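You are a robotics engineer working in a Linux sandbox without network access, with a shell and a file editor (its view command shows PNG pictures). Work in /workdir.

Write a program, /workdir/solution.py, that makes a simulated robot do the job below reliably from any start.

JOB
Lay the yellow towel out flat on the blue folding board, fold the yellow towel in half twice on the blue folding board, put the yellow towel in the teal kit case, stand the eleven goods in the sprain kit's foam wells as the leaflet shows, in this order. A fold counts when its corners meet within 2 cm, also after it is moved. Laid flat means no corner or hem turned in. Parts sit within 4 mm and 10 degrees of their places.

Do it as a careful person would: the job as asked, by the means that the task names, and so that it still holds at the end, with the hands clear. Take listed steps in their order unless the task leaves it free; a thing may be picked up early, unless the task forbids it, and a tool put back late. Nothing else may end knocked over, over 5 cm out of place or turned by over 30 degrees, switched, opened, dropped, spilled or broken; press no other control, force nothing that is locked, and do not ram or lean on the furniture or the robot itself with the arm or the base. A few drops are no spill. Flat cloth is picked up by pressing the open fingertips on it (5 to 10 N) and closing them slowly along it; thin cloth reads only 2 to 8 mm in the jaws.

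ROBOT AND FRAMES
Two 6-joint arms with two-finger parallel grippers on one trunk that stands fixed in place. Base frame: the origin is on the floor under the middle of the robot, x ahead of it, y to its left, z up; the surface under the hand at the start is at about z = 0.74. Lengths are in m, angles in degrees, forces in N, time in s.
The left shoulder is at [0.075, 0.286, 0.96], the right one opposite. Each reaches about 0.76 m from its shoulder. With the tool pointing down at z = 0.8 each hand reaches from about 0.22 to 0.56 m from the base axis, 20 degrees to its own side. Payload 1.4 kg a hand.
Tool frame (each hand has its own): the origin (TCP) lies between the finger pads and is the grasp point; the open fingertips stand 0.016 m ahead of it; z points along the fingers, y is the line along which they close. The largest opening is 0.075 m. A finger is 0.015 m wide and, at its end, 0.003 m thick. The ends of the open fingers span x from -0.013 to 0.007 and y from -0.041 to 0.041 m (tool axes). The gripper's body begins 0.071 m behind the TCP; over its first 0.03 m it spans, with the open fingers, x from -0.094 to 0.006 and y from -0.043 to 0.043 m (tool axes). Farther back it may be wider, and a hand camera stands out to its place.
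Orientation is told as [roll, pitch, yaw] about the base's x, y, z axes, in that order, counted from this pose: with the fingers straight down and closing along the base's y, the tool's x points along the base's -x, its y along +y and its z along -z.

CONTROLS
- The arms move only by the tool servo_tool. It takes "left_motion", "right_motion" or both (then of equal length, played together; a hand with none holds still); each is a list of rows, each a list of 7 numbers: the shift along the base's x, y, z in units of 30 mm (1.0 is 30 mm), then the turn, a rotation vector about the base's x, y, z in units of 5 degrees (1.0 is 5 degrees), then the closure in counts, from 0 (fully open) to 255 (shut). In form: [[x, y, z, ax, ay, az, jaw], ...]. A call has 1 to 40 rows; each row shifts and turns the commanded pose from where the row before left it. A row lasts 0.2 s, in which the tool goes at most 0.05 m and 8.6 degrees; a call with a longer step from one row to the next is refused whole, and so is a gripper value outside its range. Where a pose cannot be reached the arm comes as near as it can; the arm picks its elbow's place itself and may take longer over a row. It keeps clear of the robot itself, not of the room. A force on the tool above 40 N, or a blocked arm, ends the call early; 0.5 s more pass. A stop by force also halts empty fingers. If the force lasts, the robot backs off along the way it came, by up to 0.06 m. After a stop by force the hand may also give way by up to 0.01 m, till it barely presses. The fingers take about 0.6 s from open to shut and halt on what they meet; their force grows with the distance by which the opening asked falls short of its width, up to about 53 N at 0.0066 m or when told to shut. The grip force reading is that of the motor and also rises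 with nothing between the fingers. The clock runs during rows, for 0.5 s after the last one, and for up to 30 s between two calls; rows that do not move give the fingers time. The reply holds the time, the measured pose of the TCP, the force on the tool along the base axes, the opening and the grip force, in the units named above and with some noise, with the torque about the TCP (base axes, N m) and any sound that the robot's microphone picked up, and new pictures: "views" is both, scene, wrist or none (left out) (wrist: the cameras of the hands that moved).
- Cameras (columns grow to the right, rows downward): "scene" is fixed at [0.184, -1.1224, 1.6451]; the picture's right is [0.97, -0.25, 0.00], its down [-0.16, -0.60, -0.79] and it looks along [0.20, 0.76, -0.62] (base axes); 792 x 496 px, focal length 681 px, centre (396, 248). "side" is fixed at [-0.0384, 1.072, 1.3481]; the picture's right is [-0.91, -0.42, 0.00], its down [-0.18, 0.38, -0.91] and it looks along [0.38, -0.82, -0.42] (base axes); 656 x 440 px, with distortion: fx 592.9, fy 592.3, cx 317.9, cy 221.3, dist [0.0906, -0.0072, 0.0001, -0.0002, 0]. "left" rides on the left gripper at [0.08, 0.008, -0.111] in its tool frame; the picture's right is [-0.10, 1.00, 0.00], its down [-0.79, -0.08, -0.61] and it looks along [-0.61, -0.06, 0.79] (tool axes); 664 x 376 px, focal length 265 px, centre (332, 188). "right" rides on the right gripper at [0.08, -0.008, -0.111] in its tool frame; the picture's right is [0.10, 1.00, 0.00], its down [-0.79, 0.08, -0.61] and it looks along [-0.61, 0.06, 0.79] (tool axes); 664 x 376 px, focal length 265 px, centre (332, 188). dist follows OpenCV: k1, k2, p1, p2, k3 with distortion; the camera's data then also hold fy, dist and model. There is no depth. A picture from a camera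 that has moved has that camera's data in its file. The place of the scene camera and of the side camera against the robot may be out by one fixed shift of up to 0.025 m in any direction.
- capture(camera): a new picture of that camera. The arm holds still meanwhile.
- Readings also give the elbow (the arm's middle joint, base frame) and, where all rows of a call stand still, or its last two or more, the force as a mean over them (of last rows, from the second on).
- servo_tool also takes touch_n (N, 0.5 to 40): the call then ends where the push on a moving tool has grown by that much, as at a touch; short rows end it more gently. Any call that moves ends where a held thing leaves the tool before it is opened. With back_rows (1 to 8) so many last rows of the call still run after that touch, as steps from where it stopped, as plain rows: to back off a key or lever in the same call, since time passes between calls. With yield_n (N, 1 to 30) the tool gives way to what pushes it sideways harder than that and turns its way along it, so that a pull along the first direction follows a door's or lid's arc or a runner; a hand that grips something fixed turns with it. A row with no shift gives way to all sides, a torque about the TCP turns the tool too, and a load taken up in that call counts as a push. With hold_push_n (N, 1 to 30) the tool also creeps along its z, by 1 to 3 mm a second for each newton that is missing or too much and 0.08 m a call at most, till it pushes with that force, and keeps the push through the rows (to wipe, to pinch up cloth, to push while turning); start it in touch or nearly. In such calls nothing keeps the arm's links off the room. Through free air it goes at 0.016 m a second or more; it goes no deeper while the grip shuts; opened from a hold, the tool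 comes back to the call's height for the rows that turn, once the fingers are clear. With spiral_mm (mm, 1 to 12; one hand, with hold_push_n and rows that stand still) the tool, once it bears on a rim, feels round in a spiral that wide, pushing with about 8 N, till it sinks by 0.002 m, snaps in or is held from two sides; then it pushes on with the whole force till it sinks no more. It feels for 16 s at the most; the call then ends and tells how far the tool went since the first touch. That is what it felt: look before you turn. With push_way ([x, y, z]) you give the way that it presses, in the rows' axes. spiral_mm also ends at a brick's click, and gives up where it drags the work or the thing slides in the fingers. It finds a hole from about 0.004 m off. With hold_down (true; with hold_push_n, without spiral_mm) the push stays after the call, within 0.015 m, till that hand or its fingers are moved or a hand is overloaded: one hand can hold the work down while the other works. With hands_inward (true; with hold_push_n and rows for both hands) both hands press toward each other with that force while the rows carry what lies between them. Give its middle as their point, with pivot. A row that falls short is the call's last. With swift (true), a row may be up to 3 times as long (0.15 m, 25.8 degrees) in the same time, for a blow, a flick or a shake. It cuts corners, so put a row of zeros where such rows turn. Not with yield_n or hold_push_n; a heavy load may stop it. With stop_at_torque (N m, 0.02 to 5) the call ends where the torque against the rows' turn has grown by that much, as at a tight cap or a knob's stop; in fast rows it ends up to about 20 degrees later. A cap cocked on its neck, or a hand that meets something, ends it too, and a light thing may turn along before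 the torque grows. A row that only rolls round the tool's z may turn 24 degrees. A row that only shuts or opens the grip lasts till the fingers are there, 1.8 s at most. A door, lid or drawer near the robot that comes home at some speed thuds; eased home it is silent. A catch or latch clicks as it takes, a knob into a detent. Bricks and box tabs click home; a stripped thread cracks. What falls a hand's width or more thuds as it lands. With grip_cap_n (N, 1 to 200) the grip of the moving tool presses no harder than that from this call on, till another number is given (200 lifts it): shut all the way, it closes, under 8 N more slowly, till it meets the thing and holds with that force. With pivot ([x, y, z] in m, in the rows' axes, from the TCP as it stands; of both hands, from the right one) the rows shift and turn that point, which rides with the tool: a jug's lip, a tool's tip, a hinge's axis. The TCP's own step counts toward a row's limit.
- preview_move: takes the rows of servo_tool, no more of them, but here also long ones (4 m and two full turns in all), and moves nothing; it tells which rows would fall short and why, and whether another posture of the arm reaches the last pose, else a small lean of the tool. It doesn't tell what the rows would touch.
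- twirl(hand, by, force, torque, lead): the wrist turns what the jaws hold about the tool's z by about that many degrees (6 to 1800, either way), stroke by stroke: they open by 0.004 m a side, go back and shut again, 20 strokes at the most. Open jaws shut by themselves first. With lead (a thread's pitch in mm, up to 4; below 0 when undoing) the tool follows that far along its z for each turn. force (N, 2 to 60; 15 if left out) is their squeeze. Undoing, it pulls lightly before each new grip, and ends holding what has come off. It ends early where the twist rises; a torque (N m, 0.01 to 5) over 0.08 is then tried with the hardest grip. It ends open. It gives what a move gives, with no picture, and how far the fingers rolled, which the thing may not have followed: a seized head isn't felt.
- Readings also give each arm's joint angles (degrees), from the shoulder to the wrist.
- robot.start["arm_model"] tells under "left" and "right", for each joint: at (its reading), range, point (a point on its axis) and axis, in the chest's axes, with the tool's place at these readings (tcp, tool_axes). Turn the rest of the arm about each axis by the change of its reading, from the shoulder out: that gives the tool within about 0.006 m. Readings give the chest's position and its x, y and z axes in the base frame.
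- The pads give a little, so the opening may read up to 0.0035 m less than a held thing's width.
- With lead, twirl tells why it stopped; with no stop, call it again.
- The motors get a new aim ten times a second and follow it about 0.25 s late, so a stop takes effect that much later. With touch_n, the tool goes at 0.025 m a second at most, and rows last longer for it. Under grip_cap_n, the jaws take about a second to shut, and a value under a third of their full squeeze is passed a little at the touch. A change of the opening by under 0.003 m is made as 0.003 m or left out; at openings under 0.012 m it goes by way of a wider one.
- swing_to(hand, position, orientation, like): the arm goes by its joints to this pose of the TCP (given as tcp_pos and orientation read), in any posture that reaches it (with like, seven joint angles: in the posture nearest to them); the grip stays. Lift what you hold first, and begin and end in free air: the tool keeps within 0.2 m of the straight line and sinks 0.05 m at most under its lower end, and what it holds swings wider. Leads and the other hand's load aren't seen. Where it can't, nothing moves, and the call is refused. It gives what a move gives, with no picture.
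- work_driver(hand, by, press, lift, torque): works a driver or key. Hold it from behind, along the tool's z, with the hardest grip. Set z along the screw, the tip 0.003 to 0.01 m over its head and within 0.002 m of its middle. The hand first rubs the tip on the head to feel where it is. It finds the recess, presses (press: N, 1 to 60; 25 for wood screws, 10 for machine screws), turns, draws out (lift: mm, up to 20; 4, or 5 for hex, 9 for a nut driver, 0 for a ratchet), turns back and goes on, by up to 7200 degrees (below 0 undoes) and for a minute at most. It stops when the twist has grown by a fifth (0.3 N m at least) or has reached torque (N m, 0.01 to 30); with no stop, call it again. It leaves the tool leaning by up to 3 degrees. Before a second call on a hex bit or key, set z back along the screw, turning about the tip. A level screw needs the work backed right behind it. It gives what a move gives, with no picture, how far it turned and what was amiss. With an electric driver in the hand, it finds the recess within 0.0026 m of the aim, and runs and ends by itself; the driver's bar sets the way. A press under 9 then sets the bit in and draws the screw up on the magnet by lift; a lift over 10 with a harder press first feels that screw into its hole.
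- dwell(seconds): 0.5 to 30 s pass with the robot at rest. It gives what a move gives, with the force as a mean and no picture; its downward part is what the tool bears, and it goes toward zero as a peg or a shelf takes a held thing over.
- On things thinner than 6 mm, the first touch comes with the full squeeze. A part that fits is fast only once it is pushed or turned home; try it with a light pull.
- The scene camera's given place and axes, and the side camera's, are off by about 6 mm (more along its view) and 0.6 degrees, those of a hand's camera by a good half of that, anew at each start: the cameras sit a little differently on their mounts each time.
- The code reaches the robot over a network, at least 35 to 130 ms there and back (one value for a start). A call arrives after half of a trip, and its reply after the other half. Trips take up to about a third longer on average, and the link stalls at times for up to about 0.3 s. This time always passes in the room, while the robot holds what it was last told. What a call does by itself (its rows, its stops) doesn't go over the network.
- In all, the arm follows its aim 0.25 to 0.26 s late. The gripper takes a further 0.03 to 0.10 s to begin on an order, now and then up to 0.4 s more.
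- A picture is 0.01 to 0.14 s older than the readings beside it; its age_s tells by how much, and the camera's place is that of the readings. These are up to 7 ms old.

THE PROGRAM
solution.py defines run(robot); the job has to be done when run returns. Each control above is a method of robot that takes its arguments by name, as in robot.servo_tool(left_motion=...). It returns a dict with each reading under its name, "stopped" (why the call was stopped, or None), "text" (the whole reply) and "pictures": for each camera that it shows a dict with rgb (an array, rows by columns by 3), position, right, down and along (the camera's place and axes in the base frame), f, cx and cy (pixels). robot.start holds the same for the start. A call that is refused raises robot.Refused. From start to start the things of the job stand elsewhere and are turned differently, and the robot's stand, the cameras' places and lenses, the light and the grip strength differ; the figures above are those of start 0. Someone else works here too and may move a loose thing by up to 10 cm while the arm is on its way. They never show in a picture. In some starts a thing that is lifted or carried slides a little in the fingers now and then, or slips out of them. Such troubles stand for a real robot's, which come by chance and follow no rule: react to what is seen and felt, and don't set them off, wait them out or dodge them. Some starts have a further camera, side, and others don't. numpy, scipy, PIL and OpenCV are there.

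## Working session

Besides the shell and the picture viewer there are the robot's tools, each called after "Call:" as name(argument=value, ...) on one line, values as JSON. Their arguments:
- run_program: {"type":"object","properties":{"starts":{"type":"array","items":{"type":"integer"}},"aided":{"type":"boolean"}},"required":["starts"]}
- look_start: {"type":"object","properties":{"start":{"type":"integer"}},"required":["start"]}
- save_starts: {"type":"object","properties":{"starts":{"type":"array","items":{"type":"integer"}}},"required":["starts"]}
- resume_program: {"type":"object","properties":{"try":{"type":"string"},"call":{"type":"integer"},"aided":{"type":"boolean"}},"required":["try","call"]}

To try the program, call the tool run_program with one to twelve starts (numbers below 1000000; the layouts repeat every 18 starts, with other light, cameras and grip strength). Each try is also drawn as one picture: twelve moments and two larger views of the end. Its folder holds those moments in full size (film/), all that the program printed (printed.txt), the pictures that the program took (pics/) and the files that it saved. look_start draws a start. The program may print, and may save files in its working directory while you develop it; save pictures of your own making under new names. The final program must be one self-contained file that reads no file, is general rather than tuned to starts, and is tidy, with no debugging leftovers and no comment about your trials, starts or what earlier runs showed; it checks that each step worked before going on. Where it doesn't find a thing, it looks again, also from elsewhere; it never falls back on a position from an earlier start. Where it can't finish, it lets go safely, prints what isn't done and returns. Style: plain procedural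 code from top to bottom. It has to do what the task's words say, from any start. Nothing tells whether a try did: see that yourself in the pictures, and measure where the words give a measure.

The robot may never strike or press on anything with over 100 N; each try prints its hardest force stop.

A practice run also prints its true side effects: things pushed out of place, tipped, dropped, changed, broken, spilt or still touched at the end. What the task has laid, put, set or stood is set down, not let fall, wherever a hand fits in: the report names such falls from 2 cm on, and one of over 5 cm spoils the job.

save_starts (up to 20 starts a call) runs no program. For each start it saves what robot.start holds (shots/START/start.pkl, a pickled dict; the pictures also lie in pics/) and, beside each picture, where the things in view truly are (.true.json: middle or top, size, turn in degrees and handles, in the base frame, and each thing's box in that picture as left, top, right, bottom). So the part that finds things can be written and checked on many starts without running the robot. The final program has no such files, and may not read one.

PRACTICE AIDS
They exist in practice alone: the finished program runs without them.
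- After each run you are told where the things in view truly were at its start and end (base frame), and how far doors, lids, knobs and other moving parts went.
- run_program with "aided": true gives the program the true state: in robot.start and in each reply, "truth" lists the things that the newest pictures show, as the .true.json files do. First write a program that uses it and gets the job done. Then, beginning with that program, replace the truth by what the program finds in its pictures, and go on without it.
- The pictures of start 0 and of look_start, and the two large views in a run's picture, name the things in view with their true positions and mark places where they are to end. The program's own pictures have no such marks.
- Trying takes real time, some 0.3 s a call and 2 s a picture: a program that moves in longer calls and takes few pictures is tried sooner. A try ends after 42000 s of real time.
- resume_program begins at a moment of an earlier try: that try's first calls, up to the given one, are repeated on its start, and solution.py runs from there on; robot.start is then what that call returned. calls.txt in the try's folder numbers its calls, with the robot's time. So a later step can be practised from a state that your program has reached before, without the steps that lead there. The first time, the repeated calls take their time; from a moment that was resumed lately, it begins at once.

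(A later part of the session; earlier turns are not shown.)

```bash
cd /workdir; ls; ls src tmp runs; wc -l src/*.py; cat solution.py
```

```text
__pycache__
brief.py
calls.py
carrydev.py
dev.py
devlib.py
exp27.py
fake.py
gl.py
gooddev.py
harness.py
joints.py
lib.py
maps.py
offline.py
pics
runs
shots
solution.py
src
start0
tb.py
tile.py
tmp
towdev.py
viz.py
runs:
002_start0
003_start0
003_start10
003_start3
003_start8
004_start0
004_start10
004_start3
004_start8
005_start0
005_start1
005_start10
005_start11
005_start2
005_start3
005_start4
005_start5
005_start6
005_start7
005_start8
005_start9
006_start4
007_start4
008_start4
009_start4
010_start0
010_start1
010_start10
010_start11
010_start2
010_start3
010_start4
010_start5
010_start6
010_start7
010_start8
010_start9
011_start10
012_start10
013_start10
014_start10
015_start10
016_start10
017_start10
018_start10
019_start10
020_start10
021_start10
021_start11
021_start12
021_start13
021_start14
021_start15
021_start16
021_start17
021_start2
021_start3
021_start6
021_start7
022_start0
022_start1
022_start10
022_start14
022_start16
022_start17
022_start2
022_start3
022_start4
022_start6
022_start7
022_start9
023_start18
023_start19
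023_start21
023_start23
023_start24
023_start26
023_start27
023_start28
023_start29
023_start30
023_start31
023_start33
024_start0
024_start1
024_start10
024_start11
024_start2
024_start3
024_start4
024_start5
024_start6
024_start7
024_start8
024_start9
025_start12
025_start14
025_start15
025_start16
025_start17
025_start19
025_start23
025_start24
025_start27
025_start28
025_start29
025_start31
026_start12
026_start14
026_start15
026_start16
026_start17
026_start19
026_start23
026_start24
026_start27
026_start28
026_start29
026_start31
027_start36
027_start37
027_start38
027_start39
027_start40
027_start41
027_start42
027_start43
027_start44
027_start45
027_start46
027_start49

src:
a_core.py
b_sight.py
c_move.py
d_cloth_sight.py
e_towel.py
f_goods_sight.py
g_goods.py
h_run.py

tmp:
B.pkl
a.png
all.py
avoid.pkl
avoid.py
b.png
b1.py
b2.py
b3.py
b4.py
c1.py
cal1.pkl
cal1.py
cal2.py
cal3.pkl
cal3.py
cal4.pkl
cal4.py
cal5.py
cal6.py
cal7.py
col.py
cs.pkl
dry.py
dry2.py
dryg.py
dryr.py
exp1.py
exp2.py
exp3.py
f1.txt
f2.txt
f3.py
f4.py
feas.py
fg.py
fg2.py
flow.py
flow2.py
fr1.py
fr2.py
fr3.py
fr4.py
g1.py
g9.py
g_goods_v1.py
gooddev_v1.py
h1.py
h2.py
h3.py
h4.py
h5.py
h6.py
h7.py
hems.pkl
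hm.py
k1.py
kin0.py
lay.py
mt1.py
mt2.py
o1.txt
o2.txt
ov.py
p1.py
p2.py
q.py
q1.py
q2.py
q3.py
q4.py
q5.py
q6.py
r2.py
r3.py
reach1.py
rect.py
replay.py
runs
sc0.png
sc1.png
sc2.png
src_026
src_ctx10
src_ctx5
src_ctx9
stats.py
t1.py
t2.py
t3.py
t4.py
t5.py
tips.py
tr.py
tr024.pkl
tr2.py
tr3.py
tr4.py
v1.py
v2.py
v3.py
v3_29.pkl
v3_33.pkl
v4.py
v5.py
v6.py
v7.py
v8.py
w1.py
   266 src/a_core.py
   452 src/b_sight.py
   352 src/c_move.py
   186 src/d_cloth_sight.py
   445 src/e_towel.py
   263 src/f_goods_sight.py
   437 src/g_goods.py
    28 src/h_run.py
  2429 total
import sys,os;sys.path.insert(0,'/workdir')
for f in ('lib','devlib','towdev','gooddev','exp27'): exec(open('/workdir/%s.py'%f).read())
job=run
def run(robot):
    try: job(Rec(robot));P('\nDONE')
    except Exception: P(traceback.format_exc()[-500:])
```

```bash
cd /workdir; cat src/e_towel.py
```

```text
# ------------------------------------------------------------------------------------ handling the towel

BESIDE, PINCHED, TOWEL_TIME = 0.017, 0.031, 2600

# How to pick the towel up as it lies: toward which end, how far within it, how widely, and at an edge or from above.
PICKS = {"heap": ((0, 0), 0.028, 0.037, 0), "bundle": ((0, -0.4), 0.012, 0.037, 1), "folded": ((0.3, 0.3), 0.04, 0.03, 0)}


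def cloth_grip(hand, point, inward, width, depth, layers, turns=(-10, 10), heading=None, other=None):
    """How to pinch the cloth at some depth within a point; the outer finger dips beside an edge of so many layers."""
    dip = np.arcsin((0.001 + 0.0025 * layers) / width) if layers else 0.0
    turns, sides, tilts = combinations(np.linspace(*turns, 9) * DEG, [1, -1], np.arange(-40, 60, 2.5) * DEG)
    headings = inward + turns + sides * np.pi / 2
    axes = rot_z(headings) @ rot_x(-sides * dip) @ attitude(0, tilts)
    middles = at_height(point + depth * direction(inward + turns), BOARD_Z + 0.003 * max(layers, 1))
    cost = 2 * turns ** 2 + (tilts - 8 * DEG) ** 2 + (0 if heading is None else 0.2 * wrap(headings - heading) ** 2)
    pose, cost = easiest(hand, middles, axes, cost, width, S.q[OTHER[hand]] if other is None else other)
    inner = np.sign(pose[1][:2, 1] @ direction(inward))
    return SimpleNamespace(pose=pose, cost=cost, width=width, layers=layers, pin=FINGERTIPS + [0, inner * width / 2, 0],
                           inward=at_height(inner * pose[1][:2, 1], 0.0))


def corner_grips(choices):
    """How to pinch corners, each chosen with one of its two hems and a heading for the hand."""
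    grips = {}
    for hand in sorted(choices, reverse=True):
        corner, hem, heading = choices[hand]
        other = OTHER[hand]
        if other in choices:
            posture = joints_for(other, grips[other].pose if grips else rest_pose(other))
        else:
            posture = S.q[other]
        inward = heading_of(corner.hems[hem]) + (np.pi / 2, -np.pi / 2)[hem]
        grips[hand] = cloth_grip(hand, corner.point + BESIDE * corner.hems[hem], inward, 0.039, 0.0125, 1,
                                 ((-45, 10), (-10, 45))[hem], heading, posture)
        grips[hand].corner = corner.point
    return grips


def cost_of(grips):
    return sum(grip.cost for grip in grips.values())


def holds_cloth(hand):
    return 0.001 < opening(hand) < 0.04


def hover(grips):
    for hand in sorted(grips):
        if not np.isfinite(cost_of(grips)) or not travel(hand, shifted(grips[hand].pose, 0.075 * UP), grips[hand].width):
            raise Missed("the cloth is out of reach")


def press_and_close(grips):
    """Press the open fingertips on the cloth and close them slowly; notes in each grip where it took hold.

    At an edge the hand moves inward as it closes, so that the inner finger pins the cloth where it lies.
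    """
    glide({hand: [shifted(grip.pose, 0.035 * UP), shifted(grip.pose, 0.001 * UP)] for hand, grip in grips.items()},
          [0.025, 0.015], {hand: grip.width for hand, grip in grips.items()}, free=False)
    if "out of reach" in S.reply["text"]:
        raise Missed("the cloth is out of reach")
    bear_down(grips, 6)
    paths, widths, pushes = {}, {}, {}
    for hand, grip in grips.items():
        grip.spot = (tool_pose(hand)[0] + tool_pose(hand)[1] @ grip.pin)[:2]
        widths[hand] = np.linspace(opening(hand), 0, int(grip.width / 0.0048))
        slides = (opening(hand) - np.maximum(widths[hand] - 0.003, 0.0035 * grip.layers)) / 2 * (grip.layers > 0)
        paths[hand] = S.q[hand] + np.outer(slides, turns_for(hand, grip.inward))
        pushes[hand] = 1.5 * grip.inward - 6 * UP
    if not follow(paths, widths, pushes=pushes, hold_push_n=7, push_way=[0, 0, -1]):
        work_jaws({hand: np.zeros(2) for hand in grips}, free=False)
    for hand, grip in grips.items():
        grip.shut, grip.tip, grip.heading = tool_pose(hand), tip_of(hand), heading_now(hand)


def pinch(grips):
    """Take hold of the cloth and lift it a little; a hand that closes on nothing tries again farther in."""
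    if not np.isfinite(cost_of(grips)):
        raise Missed("the cloth is out of reach")
    empty = grips
    for _ in range(3):
        press_and_close(empty)
        empty = {hand: grip for hand, grip in empty.items() if not holds_cloth(hand)}
        for grip in empty.values():
            grip.pose = shifted(grip.pose, 0.007 * grip.inward)
        if not empty:
            break
    else:
        raise Missed("the fingers closed on nothing")
    lifts = {}
    for hand, grip in grips.items():
        slack = 0.004 * unit(tip_of(OTHER[hand]) - tip_of(hand)) * (S.jaw[OTHER[hand]] == 0)
        lifts[hand] = [shifted(grip.shut, slack + at_height(0.6 * (grip.spot - grip.tip[:2]), 0.035))]
    carry_cloth(lifts, 0.015)


def carry_cloth(plans, stride):
    """Move the hands through their poses, making sure that they keep hold of the cloth."""
    done = pursue(paths_through(plans, stride))
    if not all(holds_cloth(hand) for hand in plans):
        raise Missed("the towel slipped")
    if not done:
        raise Missed("the arm was stopped")


def pinch_corners(choices):
    """Pinch corners after a close look at them; gives the grips."""
    hover(corner_grips(choices))
    seen = {hand: corner_in(look(hand), choice[0]) for hand, choice in choices.items()}
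    if any(seen[hand] is None and choices[hand][0].clean for hand in choices):
        raise Missed("the corner is not where it was")
    for hand, (corner, *_) in choices.items():
        if seen[hand]:
            corner.point, corner.hems = seen[hand].point, (seen[hand] if seen[hand].clean else corner).hems
    grips = corner_grips(choices)
    pinch(grips)
    return grips


def lead(ways, stride=0.03):
    """Lead the fingertips of one hand or both, with the cloth, through stops; gives their last poses."""
    plans = {}
    for hand, stops in ways.items():
        plans[hand], costs = zip(*[pose_for_tip(hand, *stop) for stop in stops])
        if not np.isfinite(costs).all():
            raise Missed("the towel's way is out of reach")
    carry_cloth(plans, stride)
    return {hand: poses[-1] for hand, poses in plans.items()}


def let_go(hands, sweep=(0, 0)):
    """Open the fingers and draw them off the cloth, sweeping its hem outward."""
    away = at_height(sweep, 0.0)
    steps = np.array([(0, 0, 0.008), (0.05, 0.001, 0.016), (0.12, 0.002, 0.024), (0.2, 0.004, 0.032),
                      (0.3, 0.006, 0.04), (0.5, 0.006, 0.04), (0.75, 0.007, 0.04), (0.95, 0.012, 0.04),
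                      (1, 0.028, 0.04), (0.9, 0.05, 0.04), (0.7, 0.075, 0.04), (0.6, 0.09, 0.04)])
    paths = {hand: [joints_for(hand, shifted(tool_pose(hand), share * away + (z + slant * width / 2) * UP))
                    for share, z, width in steps]
             for hand in hands for slant in [max(abs(np.sin(roll_now(hand))) - 0.1, 0)]}
    pursue(paths, {hand: np.clip(opening(hand), 0.004, 0.03) + steps[:, 2] for hand in hands})


def give_up_grips():
    """Set down on the board whatever the hands still hold of the towel."""
    tips = {hand: tip_of(hand) for hand in HANDS if S.jaw[hand] == 0 and holds_cloth(hand)}
    if not tips:
        return
    middle, plans = np.mean(list(tips.values()), 0), {}
    room = BOARD_HALF - (0.1 if middle[2] > BOARD_Z + 0.06 else 0.02)
    shift = np.clip(middle[:2], S.x[BOARD][:2] - room, S.x[BOARD][:2] + room) - middle[:2]
    for hand, tip in tips.items():
        stops = [pose_for_tip(hand, at_height(tip[:2] + shift, z), heading_now(hand)) for z in (tip[2], BOARD_Z + 0.025)]
        plans[hand] = [pose if np.isfinite(cost) else tool_pose(hand) for pose, cost in stops]
    glide(plans, 0.025)
    let_go(tips)


def lay_out(ends, headings, way, length, drag, low=0.022, tilt=10 * DEG):
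    """Let the cloth hang from the hands, then draw it along `way` over the board till they are at their ends."""
    ways = {}
    for hand, end in ends.items():
        stops = [(length + drag - 0.04, length + 0.03), (length + drag, length + 0.03),
                 (length + drag - 0.025, length), (0.045, low + 0.025), (0, low)]
        ways[hand] = [(at_height(end - back * direction(way), BOARD_Z + z), headings[hand], 0,
                       tilt if hand == "right" else 10 * DEG) for back, z in stops]
        first = 0.75 * tip_of(hand) + 0.25 * ways[hand][0][0]
        ways[hand].insert(0, (at_height(first, BOARD_Z + 0.55 * length), heading_now(hand)))
    return lead(ways, [0.03, 0.035, 0.015, 0.015, 0.025, 0.02])


# --------------------------------------------------------------------------------- laying the towel flat

def on_board(points, margin):
    return outside_box(to_frame(S.x[BOARD], points), BOARD_HALF).max() < margin


def near_right(depth):
    """Where the near right corner of a towel of this depth lies best for both arms."""
    near, right = S.x[BOARD][:2] - BOARD_HALF
    return np.array([np.clip(0.266, near + 0.018, near + 2 * BOARD_HALF[0] - depth - 0.006),
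                     np.clip(0.14, right + 0.02, right + 0.04)])


def lay_sheet(span, hem, headings):
    """Lay the towel, held beside the ends of a hem this long, from the near side of the board to the far side."""
    depth = TOWEL_SIDES[int(hem < TOWEL_SIDES.mean() - 0.004)]
    end = near_right(depth) + [depth - PINCHED, (TOWEL_SIDES.sum() - depth - span) / 2 + 0.01]
    settle(lay_out({"right": end, "left": end + [0, span - 0.006]}, headings, 0, depth - PINCHED, 0.04), 0.004)
    let_go(HANDS, (0.03, 0))


def pick_up(shape):
    """Pinch the towel with the left hand: a little way along a hem from a corner, or at the very end of a bundle."""
    middle, (toward, inset, width, layers) = shape.outline.mean(0), PICKS[S.lies]
    away, turn = shape.outline - middle, 30 if layers else 80
    scores = norm(away) + 0.02 * unit(away) @ direction(2.4 * S.picks) + away @ toward
    start = outermost(shape, scores)
    spots = [point + inset * unit(middle - point) for point in [start.point, *shape.outline[np.argsort(-scores)[::10]]]]
    if S.lies == "folded" or S.lies == "heap" and start.clean:
        spots[:0] = [start.point + 0.07 * start.hems[i] + (inset - 0.004) * start.hems[1 - i]
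                     for i in np.roll((0, 1), S.picks)]
    S.lies, S.picks = "heap", S.picks + 1
    for spot in spots + [middle]:
        local = to_frame(S.x[CASE], spot)
        if outside_box(local, CASE_HALF) > 0.035 or outside_box(local - BAY_MIDDLE, BAY_HALF) < -0.035:
            grips = {"left": cloth_grip("left", spot, heading_of(middle - spot), width, 0, layers, (-turn, turn), 0)}
            if np.isfinite(cost_of(grips)):
                hover(grips)
                seen = towel_shape(shape.views + [look("left")])
                if seen is None or seen.spread < 0.75 * shape.spread:
                    raise Missed("the towel has been moved")
                return pinch(grips)
    raise Missed("the towel is out of reach")


def draw_tail():
    """Draw the towel out over the board with the left hand so that a corner trails; gives a choice for pinching that."""
    line, length, height = near_right(0.2) + [0.085, 0.035], 0.335, 0.385
    for _ in range(2):
        park("right")
        lay_out({"left": line + [0, length]}, {"left": 0}, np.pi / 2, height, 0.06)
        held = tip_of("left")[:2]
        shape = survey_towel("right", patch(line + [0, 0.04], 0.1), wanted=lambda points: points[:, 1] < line[1] + 0.14)
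        tail = outermost(shape, norm(shape.outline - held))
        length = norm(tail.point - held) - 0.015
        height = length + 0.035
        if length < 0.235:
            S.lies = "bundle"
            raise Missed("the towel hangs too short")
        choice = min(({"right": (tail, hem, None)} for hem in (0, 1)), key=lambda each: cost_of(corner_grips(each)))
        if cost_of(corner_grips(choice)) < 3:
            break
    return choice


def unfurl(shape):
    """Get from a heap to two neighbouring corners: the one that trails, and the one that hangs lowest beside it."""
    pick_up(shape)
    span = norm(pinch_corners(draw_tail())["right"].spot - tip_of("left")[:2])
    end = near_right(0.2) + [0.02, 0.025]
    lay_out({"right": end, "left": end + [0, span - 0.004]}, {"right": 30 * DEG, "left": 0}, np.pi, 0.22, 0.05,
            0.016, 35 * DEG)
    let_go(["left"])
    shape = survey_towel("left", patch(end + [0.17, span / 2], 0.12), wanted=lambda points: points[:, 0] > end[0] + 0.1)
    apex = outermost(shape, shape.outline[:, 0])
    grip = pinch_corners({"left": (apex, 1, heading_of(apex.hems[1]) + np.pi)})["left"]
    span = np.clip(norm(grip.spot - tip_of("right")[:2]), *TOWEL_SIDES - 0.05)
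    lay_sheet(span, span + 0.035, {"right": 10 * DEG, "left": 90 * DEG})


def hems_of(shape):
    """The pairs of corners with a hem between them, and their flaws; of a well spread towel also the rough sides."""
    corners = [corner for corner in corners_of(shape) if corner.clean]
    hems = [(a, b, 0) for a, b in zip(corners, corners[1:] + corners[:1])
            if TOWEL_SIDES[0] - 0.035 < norm(a.point - b.point) < TOWEL_SIDES[1] + 0.012 and bulge(shape, a, b) < 0.025]
    for i in range(4 * int(shape.spread > 0.7)):
        ends = [four_corners(shape)[j] for j in (i - 1, i)]
        side, flaws = ends[1].point - ends[0].point, bulge(shape, *ends) / 0.02 + sum(not end.clean for end in ends)
        for end, along, hem in zip(ends, (unit(side), -unit(side)), (0, 1)):
            if not end.clean:
                end.point = end.point + along * np.clip(0.6 * (norm(side) - 0.23), 0, 0.035)
                end.hems[hem] = along
        if 0.19 < norm(side) < TOWEL_SIDES[1] + 0.02 and flaws < 4:
            hems.append((*ends, 2 + flaws))
    return hems


def best_hem(shape):
    """The hem that the hands can best take, as a choice of corner for each hand."""
    best, choice = np.inf, None
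    for a, b, flaws in hems_of(shape):
        for pair in ({"left": (a, 0), "right": (b, 1)}, {"left": (b, 1), "right": (a, 0)}):
            way = heading_of(pair["left"][0].point - pair["right"][0].point)
            if abs(wrap(way - np.pi / 2)) < 105 * DEG:
                pair = {hand: (*pair[hand], way) for hand in HANDS}
                cost = cost_of(corner_grips(pair)) + wrap(way - np.pi / 2) ** 2 + flaws
                if cost < best:
                    best, choice = cost, pair
    return choice


def spread_out(shape):
    """Bring the towel nearer to lying flat: lay it anew by one of its hems if one shows, else unfurl it."""
    choice = best_hem(shape) if shape.spread > 0.6 and S.relaid < 4 else None
    S.relaid = S.relaid + 1 if choice else 0
    if choice:
        left, right = map(pinch_corners(choice).get, HANDS)
        lay_sheet(norm(left.spot - right.spot), norm(left.corner - right.corner), dict.fromkeys(HANDS, np.pi / 2))
    else:
        unfurl(shape)
    return patch(near_right(0.285) + 0.14, 0.15)


def near_corners(corners):
    way = heading_of(corners[3].point - corners[0].point)
    return {"right": (corners[0], 1, way), "left": (corners[3], 0, way)}


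def ready_to_fold(shape):
    """Whether the towel lies flat, on the board, and where the hands can fold it."""
    corners = four_corners(shape)
    points = np.array([corner.point for corner in corners])
    far_end = at_height(points[1] + [-PINCHED, BESIDE], BOARD_Z + 0.014)
    return (lies_flat(shape) and on_board(points, 0.007) and abs(heading_of(points[1] - points[0])) < 20 * DEG
            and cost_of(corner_grips(near_corners(corners))) < 3 and pose_for_tip("right", far_end, np.pi / 2)[1] < 2)


# ------------------------------------------------------------------------------------- folding the towel

def bow(grips, goals, layers, offsets, shares, heights):
    """Lead pinched corners along part of the bow over to their goals; gives the hands' last poses."""
    way = heading_of(sum(goals[hand].point - grip.corner for hand, grip in grips.items()))
    starts = {hand: grip.spot for hand, grip in grips.items()}
    ends = {hand: from_frame(np.r_[goals[hand].point, way],
                             to_frame(np.r_[grip.corner, way], grip.spot) * [-1, 1] + offsets[hand])
            for hand, grip in grips.items()}
    if len(grips) == 2:
        excess = max(norm(ends["left"] - ends["right"]) - norm(starts["left"] - starts["right"]) + 0.003, 0)
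        for hand in HANDS:
            starts[hand] = starts[hand] - SIDE[hand] * 0.004 * direction(way + np.pi / 2)
            ends[hand] = ends[hand] - SIDE[hand] * excess / 2 * direction(way + np.pi / 2)
    high = np.mean([norm(ends[hand] - starts[hand]) for hand in grips]) / 2 + 0.007 * layers - 0.009
    ways = {}
    for hand, grip in grips.items():
        turn = np.clip(2 * wrap(way - np.pi / 2 - grip.heading, np.pi), -0.4, 0.4)
        ways[hand] = [(at_height(starts[hand] + share * (ends[hand] - starts[hand]),
                                 BOARD_Z + max(height * high, 0.016 + 0.009 * layers)), grip.heading + share * turn)
                      for share, height in zip(shares, heights)]
    return lead(ways, 0.02)


def follow_goals(goals, way, layers, sideways):
    """Move goals to where the hands' cameras see those corners now: along the way, and some of them sideways too."""
    for hand, goal in goals.items():
        frame = np.r_[goal.point, way]
        shift = to_frame(frame, (corner_in(look(hand), goal, layers, 0.035) or goal).point) * [1, hand in sideways]
        goal.point = from_frame(frame, shift * (0.75 if norm(shift) < 0.008 else 1))


def flip(grips, goals, layers, offsets):
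    """Carry the pinched corners over and lay them on their goals, each with an offset onward and to the left."""
    way = heading_of(sum(goals[hand].point - grip.corner for hand, grip in grips.items()))
    bow(grips, goals, layers, offsets, (0.15, 0.32, 0.52), (0.55, 0.85, 1))
    follow_goals(goals, way, layers, ["left"])
    poses = bow(grips, goals, layers, offsets, (0.7, 0.87, 0.96, 1), (0.88, 0.58, 0.36, 0))
    if layers > 1:
        follow_goals(goals, way, layers, [])
        poses = bow(grips, goals, layers, offsets, [1], [0])
    settle(poses, 0.002)
    carry_cloth({hand: [shifted(pose, -0.011 * UP)] for hand, pose in poses.items()}, 0.006)
    let_go(grips, (0.035 * layers - 0.005) * direction(way))


def first_fold(shape):
    """Fold the near hem onto the far one, with a hand beside each corner."""
    corners = four_corners(shape)
    sides = sides_of(corners)
    S.size = TOWEL_SIDES if sides[0] + sides[2] < sides[1] + sides[3] else TOWEL_SIDES[::-1]
    flip(pinch_corners(near_corners(corners)), {"right": corners[1], "left": corners[2]}, 1,
         {"right": (-0.011, 0.008), "left": (-0.001, 0.008)})
    return patch(shape.outline.mean(0) + [0.07, 0], (0.08, 0.16))


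def pinch_right_side(shape, beside, layers, width):
    """Pinch all layers on the right side, some way from the far corner; gives the towel's shape and the grip."""
    for close_look in (True, False):
        far = np.r_[outer_corner(shape, 1).point, long_way(shape)]
        local = to_frame(far, shape.outline)
        edge = from_frame(far, (local[np.abs(local[:, 1] - beside) < 0.012, 0].min(initial=0.02), beside))
        grip = cloth_grip("left", edge, far[2], width, width / 2 - 0.001 - 0.001 * layers, layers)
        if close_look:
            hover({"left": grip})
            before, shape = shape, towel_shape(shape.views + [look("left")], layers)
            if shape is None or shape.spread < 0.8 * before.spread:
                raise Missed("the towel has been moved")
    grip.corner = far[:2]
    pinch({"left": grip})
    if opening("left") < 0.0058:
        carry_cloth({"left": [shifted(grip.shut, at_height(grip.spot - grip.tip[:2], 0.008))]}, 0.015)
        let_go(["left"], -0.06 * grip.inward)
        raise Missed("the fingers did not take all layers")
    return shape, grip


def second_fold(shape):
    """Fold the strip's right end onto its left end."""
    shape, grip = pinch_right_side(shape, 0.052, 2, 0.052)
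    goal = outer_corner(shape, 2)
    flip({"left": grip}, {"left": goal}, 2, {"left": (-0.007, 0)})
    S.lowest = from_frame(np.r_[goal.point, goal.axis], (-0.002, -0.006))
    return patch(shape.outline.mean(0) + [0, 0.07], 0.085)


def put_in_case(shape):
    """Take the folded towel by the middle of its crease and draw it over the rim into the case's bay."""
    find_case("right")
    park("right")
    shape, grip = pinch_right_side(shape, S.size[0] / 4, 4, 0.058)
    lying = np.r_[shape.outline.mean(0), long_way(shape) - np.pi / 2]
    spot = to_frame(lying, grip.spot) - [0, 0.012]
    for stops in ([(0.2, 0.045)], [(0.13, 0.06), (0.07, 0.055), (0.02, 0.04), (0, 0.028)]):
        look("scene")
        bay = np.r_[from_frame(S.x[CASE], BAY_MIDDLE), S.x[CASE][2]]
        lead({"left": [(at_height(from_frame(bay, spot + [0, back]), BOARD_Z + z), grip.heading + bay[2] - lying[2])
                       for back, z in stops]}, 0.017)
    let_go(["left"], -0.015 * direction(bay[2] + np.pi / 2))
    return patch(bay[:2], 0.1)


def has_reached(stage, shape):
    """Whether the towel lies flat (0), folded once (1), folded twice (2), or so folded in the case (3)."""
    if stage < 1:
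        return stage < 0 or ready_to_fold(shape)
    layers, corners, gap = ((2, (2, 1), 0.019), (4, [2], 0.018), (4, [2], 0.0165))[stage - 1]
    in_bay = outside_box(to_frame(S.x[CASE], shape.outline) - BAY_MIDDLE, BAY_HALF).max() < 0.003
    lowest, S.lowest = S.lowest, None
    return (folded_as(shape, S.size / [2, layers / 2], 0.022) and not rumpled(shape, layers)
            and (in_bay if stage == 3 else on_board(shape.outline, 0.015))
            and all(corner_gap(shape, index, layers, lowest) < gap + S.leeway for index in corners))


def pack_towel():
    """Look at the towel and take the next step with it, starting over where a step has gone wrong."""
    S.picks, S.relaid, S.lies, S.lowest, S.leeway = 1, 0, "heap", None, 0.0
    stages, layers, points, begun = [-1], 1, patch(near_right(0.285) + 0.14, 0.15), S.reply["clock"]
    while S.reply["clock"] - begun < TOWEL_TIME:
        park("right")
        shape = survey_towel("left", points, layers)
        hoped = [stages[-1] + 1] + [stages[-1]] * (len(set(stages[-3:])) > 1) + [-1]
        stage = next(each for each in hoped if has_reached(each, shape))
        if stage == 3:
            return
        if stage < 0 and layers > 1:
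            S.lies, S.leeway = "folded", S.leeway + 0.0007
        stages.append(stage)
        try:
            points = (spread_out, first_fold, second_fold, put_in_case)[stage + 1](shape)
            layers = (1, 2, 4, 4)[stage + 1]
        except Missed:
            give_up_grips()
            points, layers = patch(shape.outline.mean(0), 0.14), (1, 1, 2, 4)[stage + 1]
    raise Stuck("the towel does not come to lie neatly")
```

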